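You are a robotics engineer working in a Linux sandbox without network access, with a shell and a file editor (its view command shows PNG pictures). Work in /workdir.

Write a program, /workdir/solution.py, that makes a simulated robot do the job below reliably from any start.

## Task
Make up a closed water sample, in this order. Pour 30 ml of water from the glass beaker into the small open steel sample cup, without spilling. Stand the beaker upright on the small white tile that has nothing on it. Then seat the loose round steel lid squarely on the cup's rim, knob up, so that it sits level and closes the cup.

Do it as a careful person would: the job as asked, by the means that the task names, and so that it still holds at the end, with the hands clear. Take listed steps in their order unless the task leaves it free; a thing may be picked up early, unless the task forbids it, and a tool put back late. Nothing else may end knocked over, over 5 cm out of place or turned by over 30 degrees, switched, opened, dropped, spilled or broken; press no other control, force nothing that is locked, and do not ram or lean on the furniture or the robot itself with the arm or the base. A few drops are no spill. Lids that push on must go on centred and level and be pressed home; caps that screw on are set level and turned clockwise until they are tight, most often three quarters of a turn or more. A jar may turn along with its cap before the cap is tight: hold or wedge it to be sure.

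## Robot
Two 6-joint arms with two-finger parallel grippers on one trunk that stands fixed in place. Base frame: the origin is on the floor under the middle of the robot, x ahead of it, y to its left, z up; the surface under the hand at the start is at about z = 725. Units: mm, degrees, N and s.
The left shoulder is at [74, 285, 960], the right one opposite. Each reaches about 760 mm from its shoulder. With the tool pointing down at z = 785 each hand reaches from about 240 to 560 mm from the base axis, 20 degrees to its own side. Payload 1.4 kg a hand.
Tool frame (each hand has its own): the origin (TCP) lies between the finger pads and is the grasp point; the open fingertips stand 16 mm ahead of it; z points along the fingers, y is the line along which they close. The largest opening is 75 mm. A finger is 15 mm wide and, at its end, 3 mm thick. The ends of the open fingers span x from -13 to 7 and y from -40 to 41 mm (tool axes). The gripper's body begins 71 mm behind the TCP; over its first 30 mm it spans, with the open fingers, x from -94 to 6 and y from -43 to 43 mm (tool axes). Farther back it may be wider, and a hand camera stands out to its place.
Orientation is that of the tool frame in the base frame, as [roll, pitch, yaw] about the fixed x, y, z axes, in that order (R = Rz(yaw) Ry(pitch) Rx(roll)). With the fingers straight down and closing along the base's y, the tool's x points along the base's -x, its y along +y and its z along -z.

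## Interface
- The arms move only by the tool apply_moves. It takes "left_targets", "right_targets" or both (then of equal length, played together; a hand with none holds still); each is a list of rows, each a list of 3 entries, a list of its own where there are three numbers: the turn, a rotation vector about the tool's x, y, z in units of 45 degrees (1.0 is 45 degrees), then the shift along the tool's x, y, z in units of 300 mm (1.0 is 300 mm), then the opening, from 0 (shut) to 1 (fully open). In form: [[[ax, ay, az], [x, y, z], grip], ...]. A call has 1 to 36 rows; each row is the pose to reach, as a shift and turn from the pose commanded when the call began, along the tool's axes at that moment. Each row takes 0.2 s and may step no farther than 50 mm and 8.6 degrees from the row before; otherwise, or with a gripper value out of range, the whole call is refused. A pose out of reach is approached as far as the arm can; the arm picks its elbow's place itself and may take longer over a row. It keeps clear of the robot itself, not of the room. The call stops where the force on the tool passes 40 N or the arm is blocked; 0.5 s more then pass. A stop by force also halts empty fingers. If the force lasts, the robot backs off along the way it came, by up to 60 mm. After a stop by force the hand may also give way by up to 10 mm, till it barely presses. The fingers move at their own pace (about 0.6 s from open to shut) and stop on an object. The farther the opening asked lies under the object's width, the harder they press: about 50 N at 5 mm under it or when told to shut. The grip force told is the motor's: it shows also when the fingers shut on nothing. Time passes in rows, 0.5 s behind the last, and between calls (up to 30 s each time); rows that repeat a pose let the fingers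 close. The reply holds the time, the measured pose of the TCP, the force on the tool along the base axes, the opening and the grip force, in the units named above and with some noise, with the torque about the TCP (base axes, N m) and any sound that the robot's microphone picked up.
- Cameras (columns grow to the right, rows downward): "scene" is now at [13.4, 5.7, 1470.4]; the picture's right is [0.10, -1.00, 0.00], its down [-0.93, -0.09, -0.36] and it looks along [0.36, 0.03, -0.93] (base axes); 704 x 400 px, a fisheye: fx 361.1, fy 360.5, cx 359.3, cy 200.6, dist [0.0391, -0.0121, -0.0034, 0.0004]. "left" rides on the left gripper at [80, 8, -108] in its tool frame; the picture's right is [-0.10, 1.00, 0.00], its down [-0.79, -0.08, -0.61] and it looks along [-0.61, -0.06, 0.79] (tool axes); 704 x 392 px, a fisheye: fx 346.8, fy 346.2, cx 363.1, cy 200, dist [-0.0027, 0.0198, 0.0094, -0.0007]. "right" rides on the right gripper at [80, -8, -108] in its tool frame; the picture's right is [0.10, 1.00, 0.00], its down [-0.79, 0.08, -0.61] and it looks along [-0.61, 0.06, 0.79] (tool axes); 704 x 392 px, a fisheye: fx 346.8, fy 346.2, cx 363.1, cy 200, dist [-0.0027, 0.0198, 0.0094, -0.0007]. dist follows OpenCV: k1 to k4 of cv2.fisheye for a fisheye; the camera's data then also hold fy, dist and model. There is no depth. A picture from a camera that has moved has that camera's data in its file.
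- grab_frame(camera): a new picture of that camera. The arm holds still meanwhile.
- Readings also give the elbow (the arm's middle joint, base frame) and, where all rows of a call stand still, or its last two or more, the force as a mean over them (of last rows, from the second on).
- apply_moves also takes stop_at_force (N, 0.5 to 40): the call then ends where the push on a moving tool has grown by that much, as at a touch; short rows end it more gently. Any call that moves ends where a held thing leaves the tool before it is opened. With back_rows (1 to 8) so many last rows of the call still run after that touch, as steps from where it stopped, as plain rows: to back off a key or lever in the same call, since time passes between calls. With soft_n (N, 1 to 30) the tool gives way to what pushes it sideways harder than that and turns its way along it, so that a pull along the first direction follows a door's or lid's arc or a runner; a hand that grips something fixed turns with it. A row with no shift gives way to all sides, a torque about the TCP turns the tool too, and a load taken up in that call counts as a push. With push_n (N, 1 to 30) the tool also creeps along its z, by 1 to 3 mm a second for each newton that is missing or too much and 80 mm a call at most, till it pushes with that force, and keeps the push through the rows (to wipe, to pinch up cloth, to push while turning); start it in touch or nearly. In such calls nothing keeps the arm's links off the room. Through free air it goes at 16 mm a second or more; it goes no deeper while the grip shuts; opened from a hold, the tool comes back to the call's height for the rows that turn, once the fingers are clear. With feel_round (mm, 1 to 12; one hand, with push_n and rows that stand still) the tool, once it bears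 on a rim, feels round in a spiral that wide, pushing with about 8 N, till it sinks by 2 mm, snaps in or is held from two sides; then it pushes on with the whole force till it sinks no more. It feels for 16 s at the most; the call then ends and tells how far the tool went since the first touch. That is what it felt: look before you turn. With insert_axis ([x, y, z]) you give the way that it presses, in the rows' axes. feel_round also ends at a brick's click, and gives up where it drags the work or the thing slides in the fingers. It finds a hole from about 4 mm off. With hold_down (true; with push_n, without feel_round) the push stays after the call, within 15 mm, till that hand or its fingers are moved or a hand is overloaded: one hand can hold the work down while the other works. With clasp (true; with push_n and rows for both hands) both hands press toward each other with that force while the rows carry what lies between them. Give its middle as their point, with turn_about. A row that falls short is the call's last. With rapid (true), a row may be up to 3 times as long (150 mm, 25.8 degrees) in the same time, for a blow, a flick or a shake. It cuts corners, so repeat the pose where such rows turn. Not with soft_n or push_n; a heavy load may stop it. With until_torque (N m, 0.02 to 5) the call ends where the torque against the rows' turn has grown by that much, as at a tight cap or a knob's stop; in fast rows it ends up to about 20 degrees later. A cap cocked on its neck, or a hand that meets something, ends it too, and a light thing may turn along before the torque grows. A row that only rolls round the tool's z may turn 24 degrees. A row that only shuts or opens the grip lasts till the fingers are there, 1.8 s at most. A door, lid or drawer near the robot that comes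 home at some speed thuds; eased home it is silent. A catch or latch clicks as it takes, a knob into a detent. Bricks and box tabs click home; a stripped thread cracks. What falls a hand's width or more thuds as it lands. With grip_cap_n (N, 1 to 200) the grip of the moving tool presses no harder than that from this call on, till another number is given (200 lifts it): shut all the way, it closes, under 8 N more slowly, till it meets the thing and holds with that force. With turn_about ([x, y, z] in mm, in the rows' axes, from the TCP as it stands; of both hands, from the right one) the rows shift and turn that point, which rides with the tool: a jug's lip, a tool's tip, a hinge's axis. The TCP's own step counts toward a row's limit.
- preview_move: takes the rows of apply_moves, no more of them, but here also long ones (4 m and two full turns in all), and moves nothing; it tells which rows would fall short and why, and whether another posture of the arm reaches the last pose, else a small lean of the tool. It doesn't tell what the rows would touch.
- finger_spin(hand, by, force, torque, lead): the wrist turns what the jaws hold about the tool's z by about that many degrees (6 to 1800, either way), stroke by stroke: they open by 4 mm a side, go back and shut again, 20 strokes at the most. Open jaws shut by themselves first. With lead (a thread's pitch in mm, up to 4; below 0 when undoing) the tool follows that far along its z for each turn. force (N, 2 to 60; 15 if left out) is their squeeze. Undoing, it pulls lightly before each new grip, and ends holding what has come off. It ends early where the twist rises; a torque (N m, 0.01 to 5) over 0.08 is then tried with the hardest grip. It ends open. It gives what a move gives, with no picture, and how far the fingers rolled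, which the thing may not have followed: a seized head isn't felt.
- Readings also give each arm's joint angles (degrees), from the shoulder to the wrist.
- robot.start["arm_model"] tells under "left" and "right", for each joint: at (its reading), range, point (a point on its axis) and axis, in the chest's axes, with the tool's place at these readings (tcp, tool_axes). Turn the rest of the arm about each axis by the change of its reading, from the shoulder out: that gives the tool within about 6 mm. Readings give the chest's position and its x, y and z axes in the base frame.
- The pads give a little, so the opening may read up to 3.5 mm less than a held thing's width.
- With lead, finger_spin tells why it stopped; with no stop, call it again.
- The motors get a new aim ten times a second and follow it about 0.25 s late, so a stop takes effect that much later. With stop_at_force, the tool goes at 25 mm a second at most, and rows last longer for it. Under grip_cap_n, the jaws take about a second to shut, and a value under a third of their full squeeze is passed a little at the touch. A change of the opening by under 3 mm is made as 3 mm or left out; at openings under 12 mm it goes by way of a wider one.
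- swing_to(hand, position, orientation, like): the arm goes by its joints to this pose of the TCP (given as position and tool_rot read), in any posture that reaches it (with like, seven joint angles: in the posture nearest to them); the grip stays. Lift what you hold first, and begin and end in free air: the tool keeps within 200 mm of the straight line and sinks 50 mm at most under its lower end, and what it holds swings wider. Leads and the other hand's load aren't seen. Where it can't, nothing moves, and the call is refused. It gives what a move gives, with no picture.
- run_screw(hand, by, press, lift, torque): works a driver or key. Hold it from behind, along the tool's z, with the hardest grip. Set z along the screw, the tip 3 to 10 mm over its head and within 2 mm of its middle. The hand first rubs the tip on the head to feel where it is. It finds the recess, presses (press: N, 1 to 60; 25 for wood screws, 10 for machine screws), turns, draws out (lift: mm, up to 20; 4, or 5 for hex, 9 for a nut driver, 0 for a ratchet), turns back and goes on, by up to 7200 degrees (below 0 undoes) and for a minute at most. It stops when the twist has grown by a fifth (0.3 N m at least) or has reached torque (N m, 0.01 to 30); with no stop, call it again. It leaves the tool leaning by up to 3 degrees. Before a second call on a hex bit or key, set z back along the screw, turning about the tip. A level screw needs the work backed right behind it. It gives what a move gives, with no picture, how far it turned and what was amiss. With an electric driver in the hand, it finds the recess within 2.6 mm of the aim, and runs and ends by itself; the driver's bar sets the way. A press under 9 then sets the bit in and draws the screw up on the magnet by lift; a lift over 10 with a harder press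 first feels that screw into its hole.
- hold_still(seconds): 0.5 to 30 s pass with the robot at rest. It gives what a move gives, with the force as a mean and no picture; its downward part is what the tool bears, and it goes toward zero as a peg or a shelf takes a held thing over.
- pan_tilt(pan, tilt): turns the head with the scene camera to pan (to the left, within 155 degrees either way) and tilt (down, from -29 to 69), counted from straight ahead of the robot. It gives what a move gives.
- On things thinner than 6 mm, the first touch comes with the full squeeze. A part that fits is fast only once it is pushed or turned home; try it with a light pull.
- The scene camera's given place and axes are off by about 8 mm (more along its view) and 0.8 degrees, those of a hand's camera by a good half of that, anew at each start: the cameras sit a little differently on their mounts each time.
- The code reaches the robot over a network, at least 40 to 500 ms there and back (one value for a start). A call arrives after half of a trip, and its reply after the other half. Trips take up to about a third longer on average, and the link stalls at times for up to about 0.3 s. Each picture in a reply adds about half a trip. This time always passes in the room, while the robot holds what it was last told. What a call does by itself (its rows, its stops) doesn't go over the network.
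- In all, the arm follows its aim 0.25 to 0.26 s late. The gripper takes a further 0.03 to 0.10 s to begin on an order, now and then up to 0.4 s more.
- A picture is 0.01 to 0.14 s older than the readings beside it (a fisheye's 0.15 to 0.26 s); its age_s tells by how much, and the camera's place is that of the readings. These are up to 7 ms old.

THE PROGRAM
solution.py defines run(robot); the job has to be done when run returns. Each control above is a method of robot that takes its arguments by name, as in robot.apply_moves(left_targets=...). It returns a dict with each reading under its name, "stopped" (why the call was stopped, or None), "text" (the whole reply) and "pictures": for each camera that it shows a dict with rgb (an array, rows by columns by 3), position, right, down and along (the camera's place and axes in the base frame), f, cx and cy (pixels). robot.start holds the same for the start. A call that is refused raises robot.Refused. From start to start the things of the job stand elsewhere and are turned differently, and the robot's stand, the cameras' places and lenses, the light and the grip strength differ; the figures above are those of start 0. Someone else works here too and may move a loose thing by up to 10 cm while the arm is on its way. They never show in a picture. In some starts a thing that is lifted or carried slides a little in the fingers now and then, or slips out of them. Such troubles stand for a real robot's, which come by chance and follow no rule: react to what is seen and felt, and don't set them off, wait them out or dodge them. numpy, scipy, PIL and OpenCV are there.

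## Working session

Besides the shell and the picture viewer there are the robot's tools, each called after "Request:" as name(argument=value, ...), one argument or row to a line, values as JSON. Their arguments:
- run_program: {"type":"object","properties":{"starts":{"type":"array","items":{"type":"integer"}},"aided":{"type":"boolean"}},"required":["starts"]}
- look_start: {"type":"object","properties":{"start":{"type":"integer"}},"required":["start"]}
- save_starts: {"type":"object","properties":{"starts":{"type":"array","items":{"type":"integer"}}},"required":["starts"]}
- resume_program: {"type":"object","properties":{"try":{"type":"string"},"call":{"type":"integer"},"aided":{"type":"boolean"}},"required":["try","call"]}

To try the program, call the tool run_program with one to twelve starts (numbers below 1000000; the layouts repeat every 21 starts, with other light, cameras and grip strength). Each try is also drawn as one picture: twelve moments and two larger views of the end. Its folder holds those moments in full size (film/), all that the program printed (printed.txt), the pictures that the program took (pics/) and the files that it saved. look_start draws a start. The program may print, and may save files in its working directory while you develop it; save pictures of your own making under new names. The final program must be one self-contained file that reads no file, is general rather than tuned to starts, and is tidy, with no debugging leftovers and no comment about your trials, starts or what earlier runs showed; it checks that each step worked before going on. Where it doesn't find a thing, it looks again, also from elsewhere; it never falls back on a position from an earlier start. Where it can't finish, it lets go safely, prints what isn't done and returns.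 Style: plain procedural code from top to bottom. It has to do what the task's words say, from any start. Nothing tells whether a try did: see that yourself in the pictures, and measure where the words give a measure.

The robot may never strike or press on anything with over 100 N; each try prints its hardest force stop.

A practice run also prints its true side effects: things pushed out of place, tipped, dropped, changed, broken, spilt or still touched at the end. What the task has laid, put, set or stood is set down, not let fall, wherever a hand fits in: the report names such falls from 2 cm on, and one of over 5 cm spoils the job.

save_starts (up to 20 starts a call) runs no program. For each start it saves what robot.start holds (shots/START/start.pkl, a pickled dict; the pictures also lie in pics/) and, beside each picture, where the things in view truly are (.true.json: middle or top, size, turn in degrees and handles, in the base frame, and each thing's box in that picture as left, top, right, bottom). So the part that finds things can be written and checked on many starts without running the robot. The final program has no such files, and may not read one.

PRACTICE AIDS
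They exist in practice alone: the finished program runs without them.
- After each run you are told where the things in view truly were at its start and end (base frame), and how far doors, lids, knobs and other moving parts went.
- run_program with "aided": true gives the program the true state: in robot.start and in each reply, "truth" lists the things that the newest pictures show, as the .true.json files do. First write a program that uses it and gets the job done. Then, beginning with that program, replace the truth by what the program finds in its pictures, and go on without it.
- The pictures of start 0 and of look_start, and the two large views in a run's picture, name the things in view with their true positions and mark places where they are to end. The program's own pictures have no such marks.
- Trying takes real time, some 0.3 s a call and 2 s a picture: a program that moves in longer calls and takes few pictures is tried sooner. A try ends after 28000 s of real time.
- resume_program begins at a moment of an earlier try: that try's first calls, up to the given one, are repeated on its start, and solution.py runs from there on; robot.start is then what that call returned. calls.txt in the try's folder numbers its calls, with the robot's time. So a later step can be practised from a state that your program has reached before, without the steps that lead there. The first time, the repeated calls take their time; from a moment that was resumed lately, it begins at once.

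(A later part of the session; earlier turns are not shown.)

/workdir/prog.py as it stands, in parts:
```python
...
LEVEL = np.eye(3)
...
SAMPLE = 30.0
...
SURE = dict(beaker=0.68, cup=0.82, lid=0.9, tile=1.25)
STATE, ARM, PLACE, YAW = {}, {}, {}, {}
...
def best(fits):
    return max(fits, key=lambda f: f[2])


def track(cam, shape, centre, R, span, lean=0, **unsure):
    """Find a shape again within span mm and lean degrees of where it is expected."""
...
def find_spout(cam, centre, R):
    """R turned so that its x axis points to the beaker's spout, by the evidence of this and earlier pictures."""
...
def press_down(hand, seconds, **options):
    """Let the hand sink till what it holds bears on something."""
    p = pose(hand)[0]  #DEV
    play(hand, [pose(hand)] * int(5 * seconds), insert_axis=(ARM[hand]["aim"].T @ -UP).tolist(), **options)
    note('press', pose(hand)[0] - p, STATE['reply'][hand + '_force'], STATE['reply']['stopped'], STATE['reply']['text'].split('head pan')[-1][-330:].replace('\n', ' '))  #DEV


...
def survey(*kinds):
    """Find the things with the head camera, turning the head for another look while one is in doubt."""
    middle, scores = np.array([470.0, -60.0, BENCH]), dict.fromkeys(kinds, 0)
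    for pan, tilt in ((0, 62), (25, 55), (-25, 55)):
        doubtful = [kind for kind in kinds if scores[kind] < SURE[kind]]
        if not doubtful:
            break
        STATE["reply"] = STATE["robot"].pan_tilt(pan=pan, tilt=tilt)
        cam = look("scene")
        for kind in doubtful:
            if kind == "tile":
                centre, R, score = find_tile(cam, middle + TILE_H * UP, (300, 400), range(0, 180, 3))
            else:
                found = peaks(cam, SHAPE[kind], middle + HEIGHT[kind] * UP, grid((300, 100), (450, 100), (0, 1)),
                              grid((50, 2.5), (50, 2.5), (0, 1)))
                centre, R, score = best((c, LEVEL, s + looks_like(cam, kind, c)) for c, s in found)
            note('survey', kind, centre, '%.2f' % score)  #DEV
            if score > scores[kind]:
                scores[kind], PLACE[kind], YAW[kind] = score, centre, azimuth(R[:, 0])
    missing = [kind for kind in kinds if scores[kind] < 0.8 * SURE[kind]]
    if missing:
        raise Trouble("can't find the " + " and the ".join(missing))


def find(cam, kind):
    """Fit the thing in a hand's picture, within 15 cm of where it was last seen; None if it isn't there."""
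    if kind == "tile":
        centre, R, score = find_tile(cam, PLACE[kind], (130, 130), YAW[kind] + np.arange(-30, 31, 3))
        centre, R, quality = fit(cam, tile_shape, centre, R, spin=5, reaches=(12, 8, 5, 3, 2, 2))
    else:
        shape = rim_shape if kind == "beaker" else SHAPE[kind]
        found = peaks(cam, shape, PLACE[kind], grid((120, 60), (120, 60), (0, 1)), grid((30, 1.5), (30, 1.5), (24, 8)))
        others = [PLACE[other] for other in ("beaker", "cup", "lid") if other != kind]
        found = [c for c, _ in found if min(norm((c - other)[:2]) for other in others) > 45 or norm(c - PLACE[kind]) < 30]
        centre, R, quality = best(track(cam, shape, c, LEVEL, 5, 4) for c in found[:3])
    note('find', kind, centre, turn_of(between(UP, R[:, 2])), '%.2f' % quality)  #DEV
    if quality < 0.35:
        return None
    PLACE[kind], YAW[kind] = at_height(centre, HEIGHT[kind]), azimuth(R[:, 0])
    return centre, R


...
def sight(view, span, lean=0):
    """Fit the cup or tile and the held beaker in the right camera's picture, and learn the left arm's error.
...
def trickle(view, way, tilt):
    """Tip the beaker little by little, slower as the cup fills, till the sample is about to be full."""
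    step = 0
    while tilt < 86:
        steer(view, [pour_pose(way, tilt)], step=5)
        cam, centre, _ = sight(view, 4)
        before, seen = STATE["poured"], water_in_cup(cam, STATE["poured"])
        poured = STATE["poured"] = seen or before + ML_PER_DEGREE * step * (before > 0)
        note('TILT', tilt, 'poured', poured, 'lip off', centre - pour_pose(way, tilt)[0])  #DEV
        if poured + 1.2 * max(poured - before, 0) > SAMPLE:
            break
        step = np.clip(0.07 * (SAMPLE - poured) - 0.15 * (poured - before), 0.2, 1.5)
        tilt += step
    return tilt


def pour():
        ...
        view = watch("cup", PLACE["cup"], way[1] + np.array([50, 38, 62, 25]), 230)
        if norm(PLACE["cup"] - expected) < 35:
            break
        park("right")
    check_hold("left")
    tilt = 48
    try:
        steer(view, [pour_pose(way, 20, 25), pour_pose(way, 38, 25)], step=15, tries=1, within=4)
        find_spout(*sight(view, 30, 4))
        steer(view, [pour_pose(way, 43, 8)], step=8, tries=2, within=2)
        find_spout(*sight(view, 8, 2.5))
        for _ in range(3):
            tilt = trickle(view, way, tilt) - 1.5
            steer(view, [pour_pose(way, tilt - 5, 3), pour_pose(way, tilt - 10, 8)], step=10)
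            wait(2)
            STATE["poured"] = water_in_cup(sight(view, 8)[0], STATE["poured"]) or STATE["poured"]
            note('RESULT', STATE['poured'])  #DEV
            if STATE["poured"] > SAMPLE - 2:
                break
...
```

View /workdir/view/s.png

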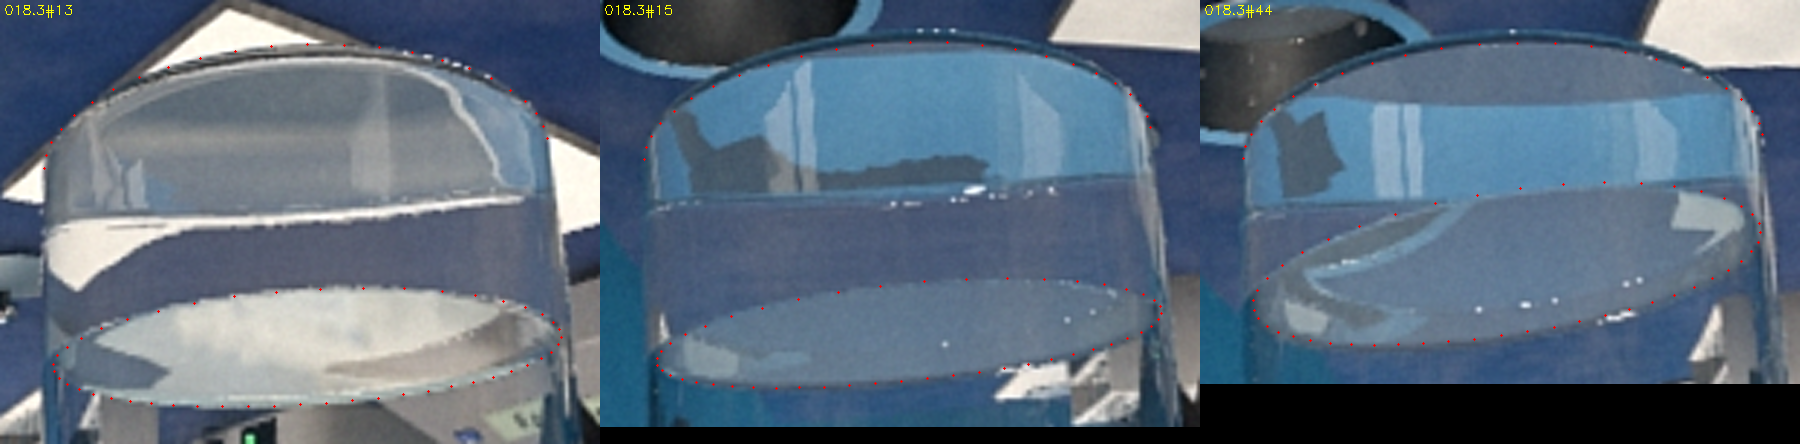

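```bash
cd /workdir; grep -A5 -E "^#(2[89]|3[0-9]|4[0-3]) " runs/018*/notes.txt | grep -E "^#|sight|move|water" | cut -c1-150 | sed 's/call [0-9]* //; s/right sight |//'
```

```text
#28 t=109.4  beaker=[365,-32,799]/64/128
  sight [347.5 -63.9 822. ] tilt 63.0 error [ 0.6  0.6 -2.5] [ 3.2 -3.3 -2.8] 0.42
   water 26.1 ml score 0.03
   move left [369.1 -25.5 803.3] err [-0.3  1.2 -0.4] [ 0.4 -0.1  0.1] F [-0.8, 1.2, -1.4] w 68.0
#29 t=111.2  beaker=[364,-32,800]/65/128
  sight [346.5 -64.4 822.9] tilt 63.6 error [ 0.6  0.5 -2.4] [ 3.6 -3.5 -2.8] 0.43
   water 23.4 ml score 0.04
   move left [369.  -25.8 804.3] err [ 0.3 -1.  -0.5] [-0.3 -0.   0.1] F [-0.5, 5.1, -0.9] w 68.0
#30 t=113.0  beaker=[363,-30,801]/67/130
  sight [345.5 -63.5 821.7] tilt 66.4 error [ 0.6  0.9 -2.1] [ 3.5 -3.3 -3.1] 0.41
   water 24.2 ml score 0.06
   move left [368.9 -25.9 805.1] err [-0.7  0.1  1.6] [ 0. -0.  0.] F [-2.5, 8.8, -0.1] w 68.0
#31 t=114.6  beaker=[364,-31,799]/68/131
  sight [346.4 -65.6 819.1] tilt 68.0 error [ 0.4  1.6 -1.7] [ 3.  -3.1 -3.4] 0.46
   water 22.7 ml score 0.23
   move left [368.6 -25.9 805.8] err [-0.6 -0.3 -0.2] [-0.1  0.2 -0.2] F [-0.9, 4.9, 0.3] w 68.0
#32 t=116.2  beaker=[364,-30,802]/70/131
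  sight [345.7 -64.9 820. ] tilt 69.1 error [ 0.5  1.1 -1. ] [ 3.1 -3.2 -3.5] 0.46
   water 7.9 ml score 0.76
   move left [368.8 -26.5 806.7] err [ 0.5 -0.3  0.3] [-0.  -0.2 -0. ] F [-1.2, 3.8, -1.0] w 68.0
#33 t=117.8  beaker=[363,-31,802]/70/131
  sight [344.4 -65.7 820.3] tilt 69.4 error [ 0.7  1.4 -1.1] [ 3.  -3.1 -3.5] 0.44
   water 8.7 ml score 0.88
   move left [368.7 -26.6 807.2] err [-0.4  0.9 -0.7] [ 0.3 -0.   0.2] F [-1.0, 5.3, -0.8] w 68.0
#34 t=119.4  beaker=[363,-32,803]/71/132
  sight [345.  -67.4 821. ] tilt 70.5 error [ 0.7  1.6 -1.1] [ 3.  -3.  -3.6] 0.41
   water 14.2 ml score 0.61
   move left [368.8 -26.5 807.3] err [ 0.8 -0.5 -0.8] [-0.3  0.   0.1] F [-1.7, 4.6, -1.1] w 68.0
#35 t=120.8  beaker=[362,-31,803]/72/133
  sight [344.  -66.8 820.5] tilt 71.3 error [ 0.5  2.4 -1.1] [ 2.9 -3.  -3.7] 0.40
   water 18.2 ml score 0.75
   move left [368.6 -25.9 807.5] err [ 0.   1.2 -0.5] [ 0.1  0.1 -0.1] F [-0.1, 1.0, -0.5] w 68.0
#36 t=122.3  beaker=[363,-31,803]/71/132
  sight [344.2 -67.3 820.3] tilt 71.1 error [ 0.9  1.8 -0.8] [ 3.  -3.1 -3.8] 0.40
   water 21.9 ml score 0.60
   move left [369.  -26.6 808. ] err [ 0.2 -0.4  0.5] [ 0.1  0.2 -0.2] F [-0.9, 2.8, -0.1] w 68.0
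#37 t=123.8  beaker=[363,-31,803]/72/133
  sight [344.7 -66.5 819.6] tilt 71.5 error [ 0.6  1.9 -0.9] [ 3.  -3.  -3.8] 0.43
   water 24.2 ml score 0.81
   move left [368.7 -26.6 808.1] err [-0.1 -0.5  0.2] [-0.3 -0.  -0.1] F [-1.7, 4.0, 0.1] w 68.0
#38 t=125.3  beaker=[363,-30,803]/72/133
  sight [344.7 -66.4 819.9] tilt 71.7 error [ 0.5  1.8 -1.1] [ 3.2 -3.1 -3.8] 0.40
   water 25.6 ml score 0.87
   move left [368.6 -26.7 808.1] err [-0.1 -0.   0.4] [ 0.  -0.2 -0.1] F [-1.7, 4.4, -1.0] w 68.0
#39 t=126.7  beaker=[363,-31,803]/72/133
  sight [344.5 -66.5 819.5] tilt 71.5 error [ 0.7  1.3 -0.9] [ 3.4 -3.2 -3.8] 0.40
   water 25.6 ml score 0.89
   move left [368.7 -27.2 808.8] err [-0.2  0.3 -0.6] [ 0.2 -0.  -0.1] F [-1.1, 2.6, 1.1] w 68.0
#40 t=128.1  beaker=[363,-32,804]/73/133
  sight [344.6 -67.1 820.8] tilt 71.8 error [ 0.7  1.  -1. ] [ 3.6 -3.3 -3.7] 0.42
   water 27.1 ml score 0.78
   move left [368.6 -27.5 809. ] err [-0.2 -0.  -0.9] [0.1 0.1 0.1] F [-2.5, 8.4, -0.5] w 68.0
#41 t=129.5  beaker=[363,-31,804]/73/134
  sight [344.5 -67.4 819.8] tilt 72.7 error [0.6 1.3 0.2] [ 3.2 -3.1 -4.1] 0.42
   water 30.0 ml score 0.90
   move left [374.  -17.5 812.4] err [2.1 0.2 6.7] [-1.8  0.1  0.1] F [1.5, -5.3, -3.8] w 68.0
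#42 t=135.0  beaker=[365,-25,802]/63/125
  sight [346.2 -55.5 827.1] tilt 62.3 error [ 3.2  1.6 -3.5] [ 3.1 -3.3 -2.7] 0.43
   water 32.9 ml score 0.84
   move left [370.6 -23.9 851.3] err [-0.9 -1.8 -4.4] [-0.8  0.3  0.2] F [1.5, -1.4, -1.0] w 68.0
#43 t=141.8  beaker=[365,-27,863]/5/105
  sight [361.6 -18.3 909.2] tilt 6.6 error [ 7.1 -7.4 -7.3] [5.4 2.7 0.5] 0.56
   water 32.9 ml score 0.71
#44 t=141.8 left check_hold | beaker=[365,-27,862]/5/105
```

```bash
cd /workdir; cp prog.py prog_018.py; python3 - <<'EOF'
s=open('prog.py').read()
def rep(a,b):
    global s
    assert s.count(a)==1,(s.count(a),a)
    s=s.replace(a,b)
rep('''        if poured + 1.2 * max(poured - before, 0) > SAMPLE:
            break
        step = np.clip(0.07 * (SAMPLE - poured) - 0.15 * (poured - before), 0.2, 1.5)
''','''        gain = max(poured - before, 0)
        if poured + gain > SAMPLE - 1:
            break
        step = np.clip(0.1 + 0.06 * (SAMPLE - poured) - 0.2 * gain, 0, 1.5)
''')
rep("find_spout(*sight(view, 30, 4))","sight(view, 30, 4)")
rep("find_spout(*sight(view, 8, 2.5))","sight(view, 8, 2.5)")
rep("scores[kind] < 0.8 * SURE[kind]]","scores[kind] < 0.7 * SURE[kind]]")
rep('''        centre, R, quality = best(track(cam, shape, c, LEVEL, 5, 4) for c in found[:3])
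''','''        centre, R, quality = best(track(cam, shape, c, LEVEL, 5, 4) for c in found[:3] or [PLACE[kind]])
''')
rep("STATE['reply']['text'].split('head pan')[-1][-330:].replace('\\n', ' '))  #DEV","[l for l in STATE['reply']['text'].split('\\n') if not l.startswith(('left_', 'right_', 'chest', 'head', 'time'))])  #DEV")
open('prog.py','w').write(s)
EOF
cat > strip.py <<'EOF'
import re
src=open('/workdir/prog.py').read()
out=''.join(l for l in src.splitlines(True) if not l.rstrip().endswith('#DEV'))
out=re.sub(r'\n{4,}','\n\n\n',out)
open('/workdir/final.py','w').write(out)
print(len(out.splitlines()),'lines; longest',max(map(len,out.splitlines())))
EOF
python3 strip.py; cp wrap.py solution.py
```

```text
895 lines; longest 125
```

Request:
run_program(
  starts=[5,9,15,2],
  aided=true,
)

```text
start 5: the program ran to its end; ended at 248 s after 207 calls; force stops 4, the hardest at 53 N; side effects: beaker is still touched; picture: runs/019_start5/film.png
truly, at the start (base frame, mm): lab beaker middle [280.0, 260.0, 772.0], turned -47.0 degrees; steel sample cup middle [330.0, -5.0, 746.0], turned 115.0 degrees; small white tile middle [556.0, -19.0, 728.0], turned -89.0 degrees; flat cup lid middle [447.0, -208.0, 737.0], turned 21.0 degrees; sixth sample cup rim top [330.0, -5.0, 766.0], turned 0.0 degrees; watch glass middle [540.0, -260.0, 730.0], turned -90.0 degrees; test tube middle [515.0, -413.0, 804.0], turned 161.0 degrees; test tube middle [516.0, -443.0, 804.0], turned 161.0 degrees; test tube middle [550.0, -441.0, 804.0], turned 147.0 degrees; top drawer middle [451.0, -325.0, 616.0], slid to 0.0 (shut 0.0, open 455.0); test tube middle [518.0, -473.0, 804.0], turned 161.0 degrees
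truly, at the end (base frame, mm): lab beaker middle [306.0, 306.0, 774.0], turned -48.0 degrees; steel sample cup middle [324.0, -18.0, 746.0], turned 122.0 degrees; small white tile middle [556.0, -19.0, 728.0], turned -89.0 degrees; flat cup lid middle [447.0, -208.0, 737.0], turned 21.0 degrees; sixth sample cup rim top [324.0, -18.0, 766.0], turned 7.0 degrees; test tube middle [550.0, -441.0, 804.0], turned 147.0 degrees; test tube middle [516.0, -443.0, 804.0], turned 161.0 degrees; test tube middle [518.0, -473.0, 804.0], turned 161.0 degrees; test tube middle [515.0, -413.0, 804.0], turned 161.0 degrees; test tube middle [554.0, -506.0, 804.0], turned -124.0 degrees; test tube middle [525.0, -533.0, 804.0], turned 110.0 degrees; test tube rack middle [540.0, -490.0, 762.0], turned -87.0 degrees; test tube middle [557.0, -561.0, 804.0], turned 147.0 degrees; centrifuge power button middle [687.0, -554.0, 751.0], slid to -0.0 (shut 0.0, open 2.0); watch glass middle [540.0, -260.0, 730.0], turned -90.0 degrees; centrifuge lid middle [829.0, -470.0, 901.0], turned to -0.0 degrees (shut 0.0, open 100.0)
truly, parts that move: top drawer slides from 0 (shut) to 455 (open) mm: 0 at the start, 0 to 0 on the way, 0 at the end; lab balance side door slides from 0 (shut) to 108 (open) mm: 0 at the start, 0 to 0 on the way, 0 at the end; second drawer slides from 0 (shut) to 455 (open) mm: 0 at the start, 0 to 0 on the way, 0 at the end; lab balance tare button slides from 0 (shut) to 2 (open) mm: -0 at the start, -0 to -0 on the way, -0 at the end; centrifuge lid turns from 0 (shut) to 100 (open) degrees: -0 at the start, -0 to -0 on the way, -0 at the end; centrifuge speed knob turns from 0 (shut) to 270 (open) degrees: 0 at the start, 0 to 0 on the way, 0 at the end;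 centrifuge power button slides from 0 (shut) to 2 (open) mm: -0 at the start, -0 to -0 on the way, -0 at the end
pour: the beaker isn't where the fingers should hold it
pour: the cup isn't where it was
pour: the right arm was stopped: stopped in row 1 (right hand): the force on the tool passed its limit at 40 N (the readings are from after the stop); the commanded pose is now the measured one
pour: the right arm was stopped: stopped in row 4 (right hand): the force on the tool passed its limit at 40 N (the readings are from after the stop); the commanded pose is now the measured one
clearing the right hand: the right arm was stopped: stopped in row 5 (right hand): the force on the tool passed its limit at 40 N (the readings are from after the stop); the commanded pose is now the measured one
clearing the left hand: the left arm was stopped: stopped in row 35 (left hand): the force on the tool passed its limit at 53 N (the readings are from after the stop); the commanded pose is now the measured one
Not done: pour the sample; stand the beaker on the tile; seat the lid on the cup
real 630 s

start 9: the program ran to its end; ended at 219 s after 196 calls; force stops 0; side effects: none; picture: runs/019_start9/film.png
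truly, at the start (base frame, mm): lab beaker middle [369.0, 9.0, 772.0], turned -116.0 degrees; steel sample cup middle [484.0, -182.0, 746.0], turned 123.0 degrees; small white tile middle [613.0, -140.0, 728.0], turned -90.0 degrees; flat cup lid middle [470.0, -282.0, 737.0], turned 0.0 degrees; sixth sample cup rim top [484.0, -182.0, 766.0], turned 8.0 degrees; watch glass middle [590.0, -360.0, 730.0], turned -90.0 degrees; test tube middle [565.0, -513.0, 804.0], turned 161.0 degrees; test tube middle [566.0, -543.0, 804.0], turned 161.0 degrees
truly, at the end (base frame, mm): lab beaker middle [603.0, -111.0, 778.0], turned -91.0 degrees; steel sample cup middle [487.0, -182.0, 746.0], turned 122.0 degrees; small white tile middle [613.0, -140.0, 728.0], turned -90.0 degrees; flat cup lid middle [486.0, -183.0, 776.0], turned 15.0 degrees; sixth sample cup rim top [487.0, -182.0, 766.0], turned 7.0 degrees; test tube middle [565.0, -513.0, 804.0], turned 161.0 degrees; test tube middle [566.0, -543.0, 804.0], turned 161.0 degrees; test tube middle [568.0, -573.0, 804.0], turned 161.0 degrees; test tube middle [600.0, -541.0, 804.0], turned 147.0 degrees; test tube middle [575.0, -633.0, 804.0], turned 110.0 degrees; watch glass middle [590.0, -360.0, 730.0], turned -90.0 degrees; test tube middle [606.0, -601.0, 804.0], turned 111.0 degrees; test tube rack middle [590.0, -590.0, 762.0], turned -87.0 degrees
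truly, parts that move: lab balance tare button slides from 0 (shut) to 2 (open) mm: -0 at the start, -0 to -0 on the way, -0 at the end; top drawer slides from 0 (shut) to 455 (open) mm: 0 at the start, 0 to 0 on the way, 0 at the end; lab balance side door slides from 0 (shut) to 108 (open) mm: 0 at the start, 0 to 0 on the way, 0 at the end; second drawer slides from 0 (shut) to 455 (open) mm: 0 at the start, 0 to 0 on the way, 0 at the end; hot plate dial turns from 0 (shut) to 270 (open) degrees: 0 at the start, 0 to 0 on the way, 0 at the end
Done: 33 ml in the closed cup, the beaker on the tile.
real 782 s

start 15: the program ran to its end; ended at 276 s after 274 calls; force stops 0; side effects: none; picture: runs/019_start15/film.png
truly, at the start (base frame, mm): lab beaker middle [343.0, 171.0, 772.0], turned 158.0 degrees; steel sample cup middle [241.0, -90.0, 746.0], turned 66.0 degrees; small white tile middle [463.0, -61.0, 728.0], turned -90.0 degrees; flat cup lid middle [206.0, -237.0, 737.0], turned 76.0 degrees; sixth sample cup rim top [241.0, -90.0, 766.0], turned -49.0 degrees; watch glass middle [490.0, -310.0, 730.0], turned -90.0 degrees; test tube middle [465.0, -462.0, 804.0], turned 161.0 degrees; test tube middle [466.0, -493.0, 804.0], turned 161.0 degrees; test tube middle [500.0, -491.0, 804.0], turned 147.0 degrees; test tube middle [468.0, -523.0, 804.0], turned 161.0 degrees
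truly, at the end (base frame, mm): lab beaker middle [620.0, 72.0, 772.0], turned 175.0 degrees; steel sample cup middle [241.0, -90.0, 746.0], turned 66.0 degrees; small white tile middle [463.0, -61.0, 728.0], turned -90.0 degrees; flat cup lid middle [206.0, -237.0, 737.0], turned 76.0 degrees; sixth sample cup rim top [241.0, -90.0, 766.0], turned -49.0 degrees; test tube middle [465.0, -462.0, 804.0], turned 161.0 degrees; test tube middle [466.0, -493.0, 804.0], turned 161.0 degrees; test tube middle [468.0, -523.0, 804.0], turned 161.0 degrees; test tube middle [500.0, -491.0, 804.0], turned 147.0 degrees; test tube middle [475.0, -583.0, 804.0], turned 110.0 degrees; test tube middle [506.0, -551.0, 804.0], turned 111.0 degrees; test tube rack middle [490.0, -540.0, 762.0], turned -87.0 degrees; test tube middle [507.0, -611.0, 804.0], turned 147.0 degrees; watch glass middle [490.0, -310.0, 730.0], turned -90.0 degrees; napkin pack middle [569.0, 373.0, 776.0], turned -81.0 degrees
truly, parts that move: hot plate dial turns from 0 (shut) to 270 (open) degrees: 0 at the start, 0 to 0 on the way, 0 at the end; lab balance tare button slides from 0 (shut) to 2 (open) mm: -0 at the start, -0 to -0 on the way, -0 at the end; lab balance side door slides from 0 (shut) to 108 (open) mm: 0 at the start, 0 to 0 on the way, 0 at the end; centrifuge speed knob turns from 0 (shut) to 270 (open) degrees: 0 at the start, 0 to 0 on the way, 0 at the end
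close_cup: the right arm can't reach a place to look from
close_cup: the lid isn't where it was
close_cup: the right arm can't reach a place to look from
close_cup: the right camera doesn't show the lid
Not done: seat the lid on the cup
real 885 s

start 2: the program ran to its end; ended at 305 s after 290 calls; force stops 0; side effects: none; picture: runs/019_start2/film.png
truly, at the start (base frame, mm): lab beaker middle [364.0, 92.0, 772.0], turned 56.0 degrees; steel sample cup middle [416.0, -163.0, 746.0], turned -116.0 degrees; small white tile middle [580.0, -168.0, 728.0], turned -96.0 degrees; flat cup lid middle [315.0, -360.0, 737.0], turned 108.0 degrees; sixth sample cup rim top [416.0, -163.0, 766.0], turned 129.0 degrees; test tube middle [565.0, -512.0, 804.0], turned 161.0 degrees; napkin pack middle [669.0, 323.0, 776.0], turned -80.0 degrees; watch glass middle [590.0, -360.0, 730.0], turned -90.0 degrees; test tube middle [566.0, -543.0, 804.0], turned 161.0 degrees
truly, at the end (base frame, mm): lab beaker middle [568.0, -115.0, 778.0], turned 101.0 degrees; steel sample cup middle [416.0, -163.0, 746.0], turned -116.0 degrees; small white tile middle [580.0, -168.0, 728.0], turned -96.0 degrees; flat cup lid middle [303.0, -363.0, 737.0], turned 119.0 degrees; sixth sample cup rim top [416.0, -163.0, 766.0], turned 129.0 degrees; test tube middle [565.0, -512.0, 804.0], turned 161.0 degrees; test tube middle [566.0, -543.0, 804.0], turned 161.0 degrees; test tube middle [568.0, -573.0, 804.0], turned 161.0 degrees; test tube middle [600.0, -541.0, 804.0], turned 147.0 degrees; test tube middle [575.0, -633.0, 804.0], turned 110.0 degrees; test tube middle [606.0, -601.0, 804.0], turned 111.0 degrees; watch glass middle [590.0,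 -360.0, 730.0], turned -90.0 degrees; test tube rack middle [590.0, -590.0, 762.0], turned -87.0 degrees; test tube middle [607.0, -661.0, 804.0], turned 147.0 degrees; top drawer middle [501.0, -425.0, 616.0], slid to 0.0 (shut 0.0, open 455.0)
truly, parts that move: lab balance tare button slides from 0 (shut) to 2 (open) mm: -0 at the start, -0 to -0 on the way, -0 at the end; top drawer slides from 0 (shut) to 455 (open) mm: 0 at the start, 0 to 0 on the way, 0 at the end; lab balance side door slides from 0 (shut) to 108 (open) mm: 0 at the start, 0 to 0 on the way, 0 at the end; second drawer slides from 0 (shut) to 455 (open) mm: 0 at the start, 0 to 0 on the way, 0 at the end
close_cup: the fingers didn't close on the lid
close_cup: the lid is out of reach
close_cup: the cup isn't where it was
close_cup: the right camera doesn't show the cup
Not done: seat the lid on the cup
real 930 s
```

```bash
cd /workdir; grep -vE "^   (move|water)" runs/019_start5/notes.txt | cut -c1-170 | head -120
```

```text
#0 call 4 t=7.0 right calibrate | beaker=[280,260,772]/0/-47 cup=[330,-5,746]/0/115 tile=[556,-19,728]/0/-89 lid=[447,-208,737]/0/21
mount right [ 7.7 -0.5 -2.1] 0.79
#1 call 8 t=14.9 left calibrate | 
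mount left [ 4.6 -3.1 -4.7] 0.59
#2 call 10 t=17.3 scene survey | 
survey beaker [282.5 270.  820. ] 0.73
survey cup [332.5   0.  766. ] 0.86
survey lid [ 447.5 -202.5  728.5] 1.01
survey tile [558. -12. 731.] 1.91
#3 call 13 t=23.1 left calibrate | 
mount left [ 0.4 -0.4 -0.1] 0.63
#4 call 14 t=23.1 left look_down | 
find beaker [285.3 268.3 815. ] [ 0.2 -4.7  0. ] 0.56
#5 call 15 t=23.1 left take_beaker | 
spout 128.0 sum 128.0 margin 0.061
  follow beaker [285.4 268.3 815.2] [ 1.1 -5.   0. ] 0.49
#6 call 18 t=28.5 left take_beaker | 
spout 2.0 sum 2.0 margin 0.164
  follow beaker [286.1 266.5 815.9] [ 2.3 -4.7  0. ] 0.45
#7 call 21 t=32.7 left take_beaker | 
spout 2.0 sum 0.0 margin 0.308
  follow beaker [286.4 267.5 819. ] [ 3.6 -4.7  0. ] 0.46
grasp -68.2 65 spout 130.1
#8 call 119 t=72.9 left take_beaker | 
  follow beaker [279.9 262.8 817.1] [ 3.6 -1.7  0. ] 0.41
#9 call 122 t=77.4 left take_beaker | 
  follow beaker [280.  257.  812.2] [ 5.8 -0.2  0. ] 0.42
#10 call 126 t=81.8 left take_beaker | 
  follow beaker [281.1 253.8 813.6] [ 6.  -0.4  0. ] 0.41
#11 call 129 t=84.8 left take_beaker | 
  follow beaker [280.4 250.9 816.1] [ 7.7 -2.3  0. ] 0.32
#12 call 136 t=94.8 left check_hold | beaker=[278,260,857]/0/-48
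  follow beaker [280.9 255.6 903.7] [ 3.4 -2.3  0. ] 0.37
hold [-15.2   1.2 -42.6] [ 3.   1.7 -3.2] [2.7 3.4 0. ] 68.0
way 131.2 -118 side -35.0
#13 call 145 t=111.1 right watch | beaker=[357,64,858]/4/-67
find cup [331.6   9.7 768.4] [ 3.6 -2.7  0. ] 0.83
#14 call 146 t=111.1 left check_hold | beaker=[357,63,858]/4/-67
  follow beaker [360.5  53.5 906.6] [-0.6 -0.3  0. ] 0.37
hold [-15.5   0.8 -43.8] [-0.3 -0.4 -1.2] [0.  0.6 0. ] 68.0
#15 call 149 t=119.6 right sight | beaker=[368,94,825]/35/-61
  follow cup [331.7   9.6 768.4] [ 3.6 -2.7  0. ] 0.78
  sight [362.1  70.9 868.2] tilt 36.5 error [ -4.2 -15.5   2.3] [-1.  -5.2 -3.9] 0.37
#16 call 153 t=126.9 right sight | beaker=[363,66,804]/42/-61
  follow cup [331.6   9.8 768.8] [ 3.6 -2.7  0. ] 0.80
  sight [350.9  43.3 844.1] tilt 42.1 error [ -6.7 -19.2   3.4] [-0.1 -5.9 -4.8] 0.41
#17 call 155 t=129.8 right sight | beaker=[358,57,795]/48/-59
  follow cup [331.5   9.8 768.8] [ 3.6 -2.7  0. ] 0.66
  sight [343.9  34.9 829.8] tilt 47.3 error [ -7.3 -23.1   6. ] [ 0.2 -5.2 -4.8] 0.28
TILT 48 poured 0.0 lip off [ 0.6  3.2 -2.4]
#18 call 157 t=131.9 right sight | beaker=[358,54,797]/50/-57
  follow cup [331.4  10.2 768.3] [ 3.6 -2.7  0. ] 0.59
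  sight [344.5  34.2 828.9] tilt 49.2 error [ -8.5 -26.3   7.9] [ 0.5 -5.5 -5.3] 0.24
  sight [336.   46.9 820.7] tilt 50.8 error [  0.  -39.   16.1] [ 1.4 -1.   0. ] 0.27
TILT 49.5 poured 0.0 lip off [ -6.9  15.8 -10. ]
#19 call 159 t=135.6 right sight | beaker=[361,38,809]/51/-53
  follow cup [331.7   9.7 769. ] [ 3.6 -2.7  0. ] 0.43
  sight [343.4  22.6 836.1] tilt 51.6 error [  1.2 -32.4  10.6] [ 1.5 -1.2 -0.4] 0.18
  sight [350.4  23.3 834.5] tilt 51.0 error [ -5.7 -33.1  12.2] [ 0.8 -4.3 -4.6] 0.21
TROUBLE the beaker isn't where the fingers should hold it
#20 call 164 t=145.5 right calibrate | beaker=[359,49,840]/31/-64
mount right [-0.7  1.2 -0.4] 0.84
#21 call 167 t=154.8 scene survey | beaker=[357,291,995]/5/16
survey cup [332.5   2.5 766. ] 0.88
survey lid [ 450.  -202.5  728.5] 1.02
survey tile [558. -12. 731.] 1.58
way 130.8 -118 side -35.0
#22 call 178 t=175.1 right watch | beaker=[346,45,792]/5/-67 cup=[325,-17,746]/0/122
find cup [328.   -6.6 766.7] [ 2.9 -2.1  0. ] 0.60
#23 call 179 t=175.1 left check_hold | beaker=[346,45,792]/5/-68
  follow beaker [349.4  32.8 842.5] [0.6 0.2 0. ] 0.37
hold [-16.    0.8 -44.9] [-0.6 -0.1 -1.1] [-0.3 -0.5 -0. ] 68.0
#24 call 182 t=184.2 right sight | beaker=[363,80,832]/35/-61
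  follow cup [328.   -6.7 766.7] [ 2.9 -2.1  0. ] 0.64
  sight [355.5  62.3 870.5] tilt 35.9 error [ -1.5 -20.5   8.6] [ 0.6 -4.1 -2.7] 0.43
#25 call 186 t=191.9 right sight | beaker=[358,45,805]/43/-59
  follow cup [327.8  -6.6 766.7] [ 2.9 -2.1  0. ] 0.65
  sight [346.5  20.9 841.6] tilt 44.1 error [ -7.4 -20.5   7.6] [ 0.1 -4.1 -3.5] 0.31
#26 call 188 t=194.6 right sight | beaker=[357,44,800]/47/-58
  follow cup [327.9  -6.7 766.8] [ 2.9 -2.1  0. ] 0.67
  sight [344.3  25.5 830.8] tilt 47.0 error [ -8.1 -28.   11.2] [ 0.7 -4.1 -3.5] 0.25
  sight [349.9  16.3 839.7] tilt 44.4 error [-13.7 -18.8   2.3] [ 1.8 -7.7 -6.3] 0.27
TILT 48 poured 0.0 lip off [10.2  0.9  7.5]
#27 call 190 t=198.0 right sight | beaker=[353,46,792]/52/-58
  follow cup [327.1  -4.9 765.1] [ 2.9 -2.1  0. ] 0.35
  sight [342.8  28.8 821.9] tilt 49.4 error [-14.7 -30.3   9.1] [ 2.2 -7.2 -6.2] 0.22
  sight [344.9  29.3 828.9] tilt 44.4 error [-16.8 -30.9   2.2] [  6.3 -10.1  -5.7] 0.25
TILT 49.5 poured 0.0 lip off [ 5.5 14.5 -1.8]
#28 call 192 t=201.7 right sight | beaker=[349,38,793]/60/-54 cup=[325,-18,746]/0/121
  follow cup [330.5  -3.4 763.2] [ 2.9 -2.1  0. ] 0.22
TROUBLE the cup isn't where it was
#29 call 197 t=215.7 right calibrate | beaker=[327,7,833]/9/-73 cup=[324,-18,746]/0/122
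mount right [-5.2 -3.7  0.5] 0.57
#30 call 200 t=225.3 scene survey | beaker=[350,276,1022]/6/15
survey cup [325.  -12.5 766. ] 0.88
survey lid [ 447.5 -202.5  728.5] 1.02
survey tile [558. -12. 731.] 1.91
TROUBLE the right arm was stopped: stopped in row 1 (right hand): the force on the tool passed its limit at 40 N (the readings are from after the stop); the commanded pos
TROUBLE the right arm was stopped: stopped in row 4 (right hand): the force on the tool passed its limit at 40 N (the readings are from after the stop); the commanded pos
```

View /workdir/runs/019_start5/film.png

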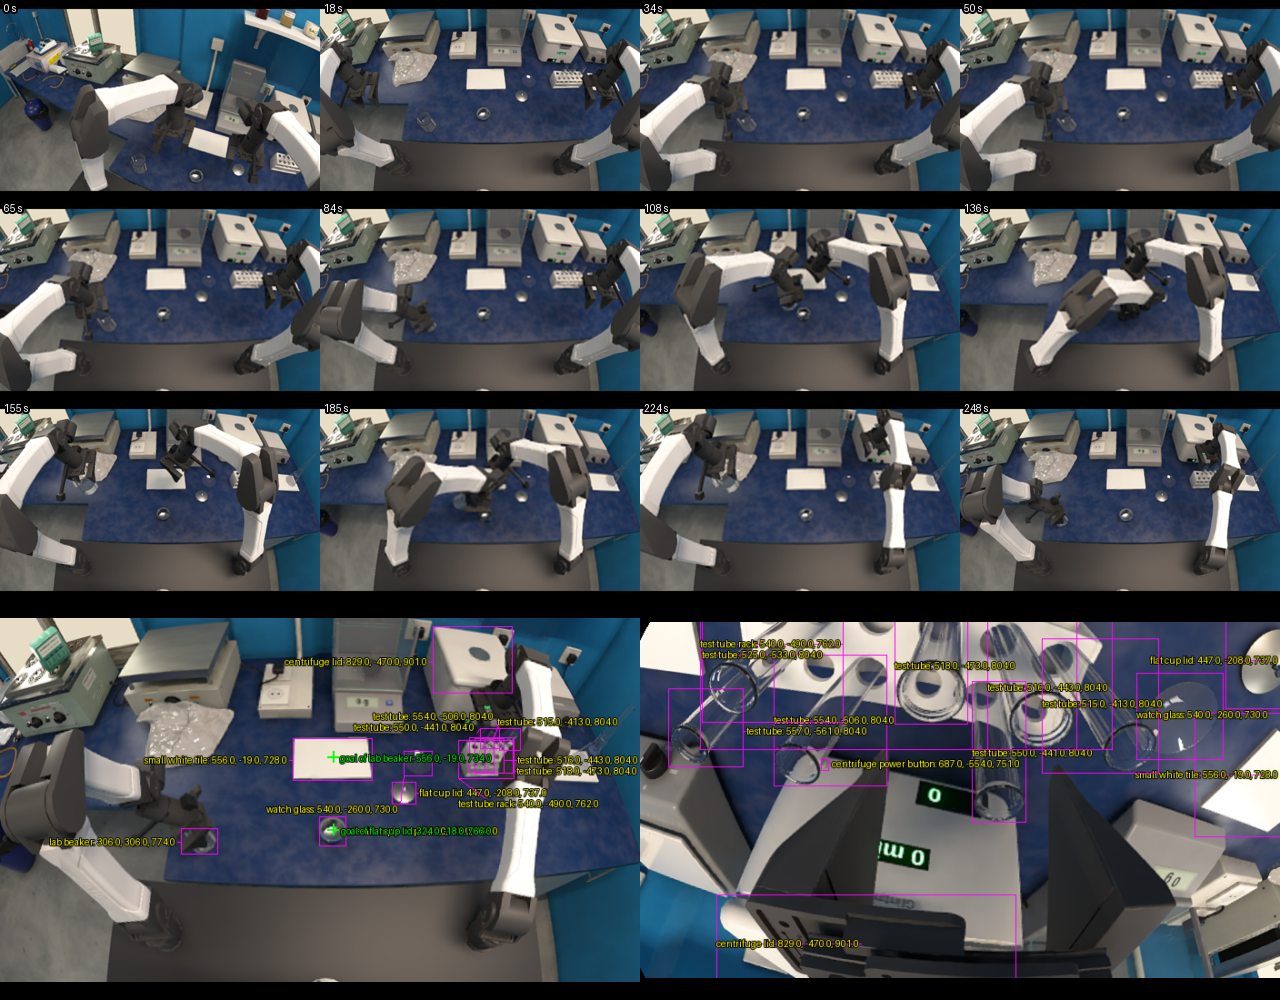

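```bash
cd /workdir; grep -E "^   move|^#|TROUBLE" runs/019_start5/notes.txt | cut -c1-140 | sed -n '22,200p' | sed 's/call [0-9]* //' | grep -vE "^#.*sight" ; python3 sheet.py 019_start5 "i in (13,16,18,19)" 2 1
```

```text
   move left [273.6 277.6 772.8] err [-0.7  0.5  0.5] [-0.1  0.1  0.1] F [-2.4, 0.5, 0.6] w 75.0
#11 t=84.8 left take_beaker | 
   move left [281.8 257.5 773.6] err [-0.6  0.7  0.4] [-0.2  0.  -0. ] F [5.1, 1.5, -2.6] w 75.0
   move left [282.8 256.8 858.2] err [-0.4 -0.6 -0.4] [-0.1 -0.1  0. ] F [4.3, 0.8, -2.2] w 68.0
#12 t=94.8 left check_hold | beaker=[278,260,857]/0/-48
   move left [361.4  53.1 860.8] err [0.3 0.4 0.8] [0.  0.1 0.1] F [-3.2, 2.7, -1.8] w 68.0
   move right [452.6 -56.3 851.9] err [ 0.8 -0.8  1.1] [ 0.3 -0.2 -0.1] F [-4.9, -3.6, -0.2] w 0.0
#13 t=111.1 right watch | beaker=[357,64,858]/4/-67
#14 t=111.1 left check_hold | beaker=[357,63,858]/4/-67
   move left [370.8  82.  832. ] err [-1.1  2.3 -1.5] [ 0.5  0.2 -0. ] F [0.3, -0.2, -0.5] w 68.0
   move left [364.1  50.7 814.4] err [-0.3  1.  -0.1] [-0.   0.2 -0.2] F [1.0, 2.0, -1.8] w 68.0
   move left [358.8  40.7 806.2] err [-0.   1.1  0.3] [ 0.7 -0.2  0.2] F [-1.5, 3.9, -0.4] w 68.0
   move left [357.9  37.  808.1] err [-0.5  0.1 -0.2] [ 0.2  0.4 -0.3] F [-2.7, 6.7, 0.9] w 68.0
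   move left [360.6  23.5 817.2] err [-2.4  1.1 -1.6] [-0.4  1.  -0.1] F [-3.8, 8.4, -0.2] w 68.0
   move left [359.2  20.8 870.7] err [ -6.1 -16.6  22.2] [-28.   13.7   0.5] F [2.4, -3.7, -2.2] w 68.0
TROUBLE the beaker isn't where the fingers should hold it
   move right [462.1 -59.3 882.7] err [ 6.4  0.1 13.7] [ 1.  -1.8 -0.1] F [0.4, -1.2, -2.6] w 75.0
   move right [ 250. -430. 1000.] err [-197.4 -361.5   75.2] [-10.8  20.7 -54.1] F [6.7, 4.2, 0.6] w 75.0
#20 t=145.5 right calibrate | beaker=[359,49,840]/31/-64
   move left [380.8 330.3 863.6] err [  19.6   36.5 -133.1] [-0.3 -0.8 -0.1] F [3.1, -1.1, -2.1] w 68.0
#21 t=154.8 scene survey | beaker=[357,291,995]/5/16
   move left [361.7  55.8 859.6] err [12. 23. 65.] [-0.  -0.3  0.7] F [-1.3, 2.4, -3.3] w 68.0
   move right [438.3 -77.5 851.9] err [-28.7  -0.9   6.2] [-0.1  0.3  0.3] F [0.1, -0.3, 1.5] w 0.0
#22 t=175.1 right watch | beaker=[346,45,792]/5/-67 cup=[325,-17,746]/0/122
#23 t=175.1 left check_hold | beaker=[346,45,792]/5/-68
   move left [367.6  66.1 830.9] err [ -0.5  -0.9 -10.2] [-0.1 -0.1 -0.3] F [4.5, -7.5, -3.2] w 68.0
   move left [362.5  31.2 819.9] err [3.9 2.9 4.1] [-0.7  0.  -0.2] F [-1.4, 5.5, -1.2] w 68.0
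   move left [353.6  24.2 808.8] err [-3.8 -2.4 -1.9] [ 0.5 -0.2 -0. ] F [-2.1, 6.3, 0.5] w 68.0
   move left [350.5  25.9 805.3] err [-2.6 -2.3  1.9] [ 0.3  0.3 -0.2] F [1.4, -1.6, -1.3] w 68.0
   move left [348.3  16.  808.7] err [-0.  -3.   3.6] [-1.2 -0.1  0.3] F [-0.4, 5.3, 0.4] w 68.0
   move left [346.6  15.9 856.5] err [15.1 21.4 16.5] [-1.8  0.4 -0. ] F [2.5, -4.8, -2.9] w 67.8
TROUBLE the cup isn't where it was
   move right [465.6 -78.1 872.2] err [7.5 7.5 9.1] [ 0.4 -0.7  0.2] F [6.4, 4.0, -1.2] w 75.0
   move right [ 250. -430. 1000.] err [-331.   -76.4   68.6] [ -1.   19.  -16.6] F [-11.9, 1.7, -6.4] w 75.0
#29 t=215.7 right calibrate | beaker=[327,7,833]/9/-73 cup=[324,-18,746]/0/122
   move left [381.1 330.3 862.3] err [  25.8   51.7 -161.1] [1.  0.  0.9] F [-5.7, -0.6, -7.8] w 67.8
#30 t=225.3 scene survey | beaker=[350,276,1022]/6/15
TROUBLE the right arm was stopped: stopped in row 1 (right hand): the force on the tool passed its limit at 40 N (the readings are from afte
   move right [ 586.9 -354.5  936.7] err [11.3 12.9  5.5] [0.2 0.4 0.2] F [12.2, -0.8, 1.2] w 75.0
TROUBLE the right arm was stopped: stopped in row 4 (right hand): the force on the tool passed its limit at 40 N (the readings are from afte
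   move left [381.1 330.3 862.3] err [-29.1 -62.1 -46.2] [-0.2 -0.7 -0.2] F [-4.0, -2.0, -2.8] w 67.8
```

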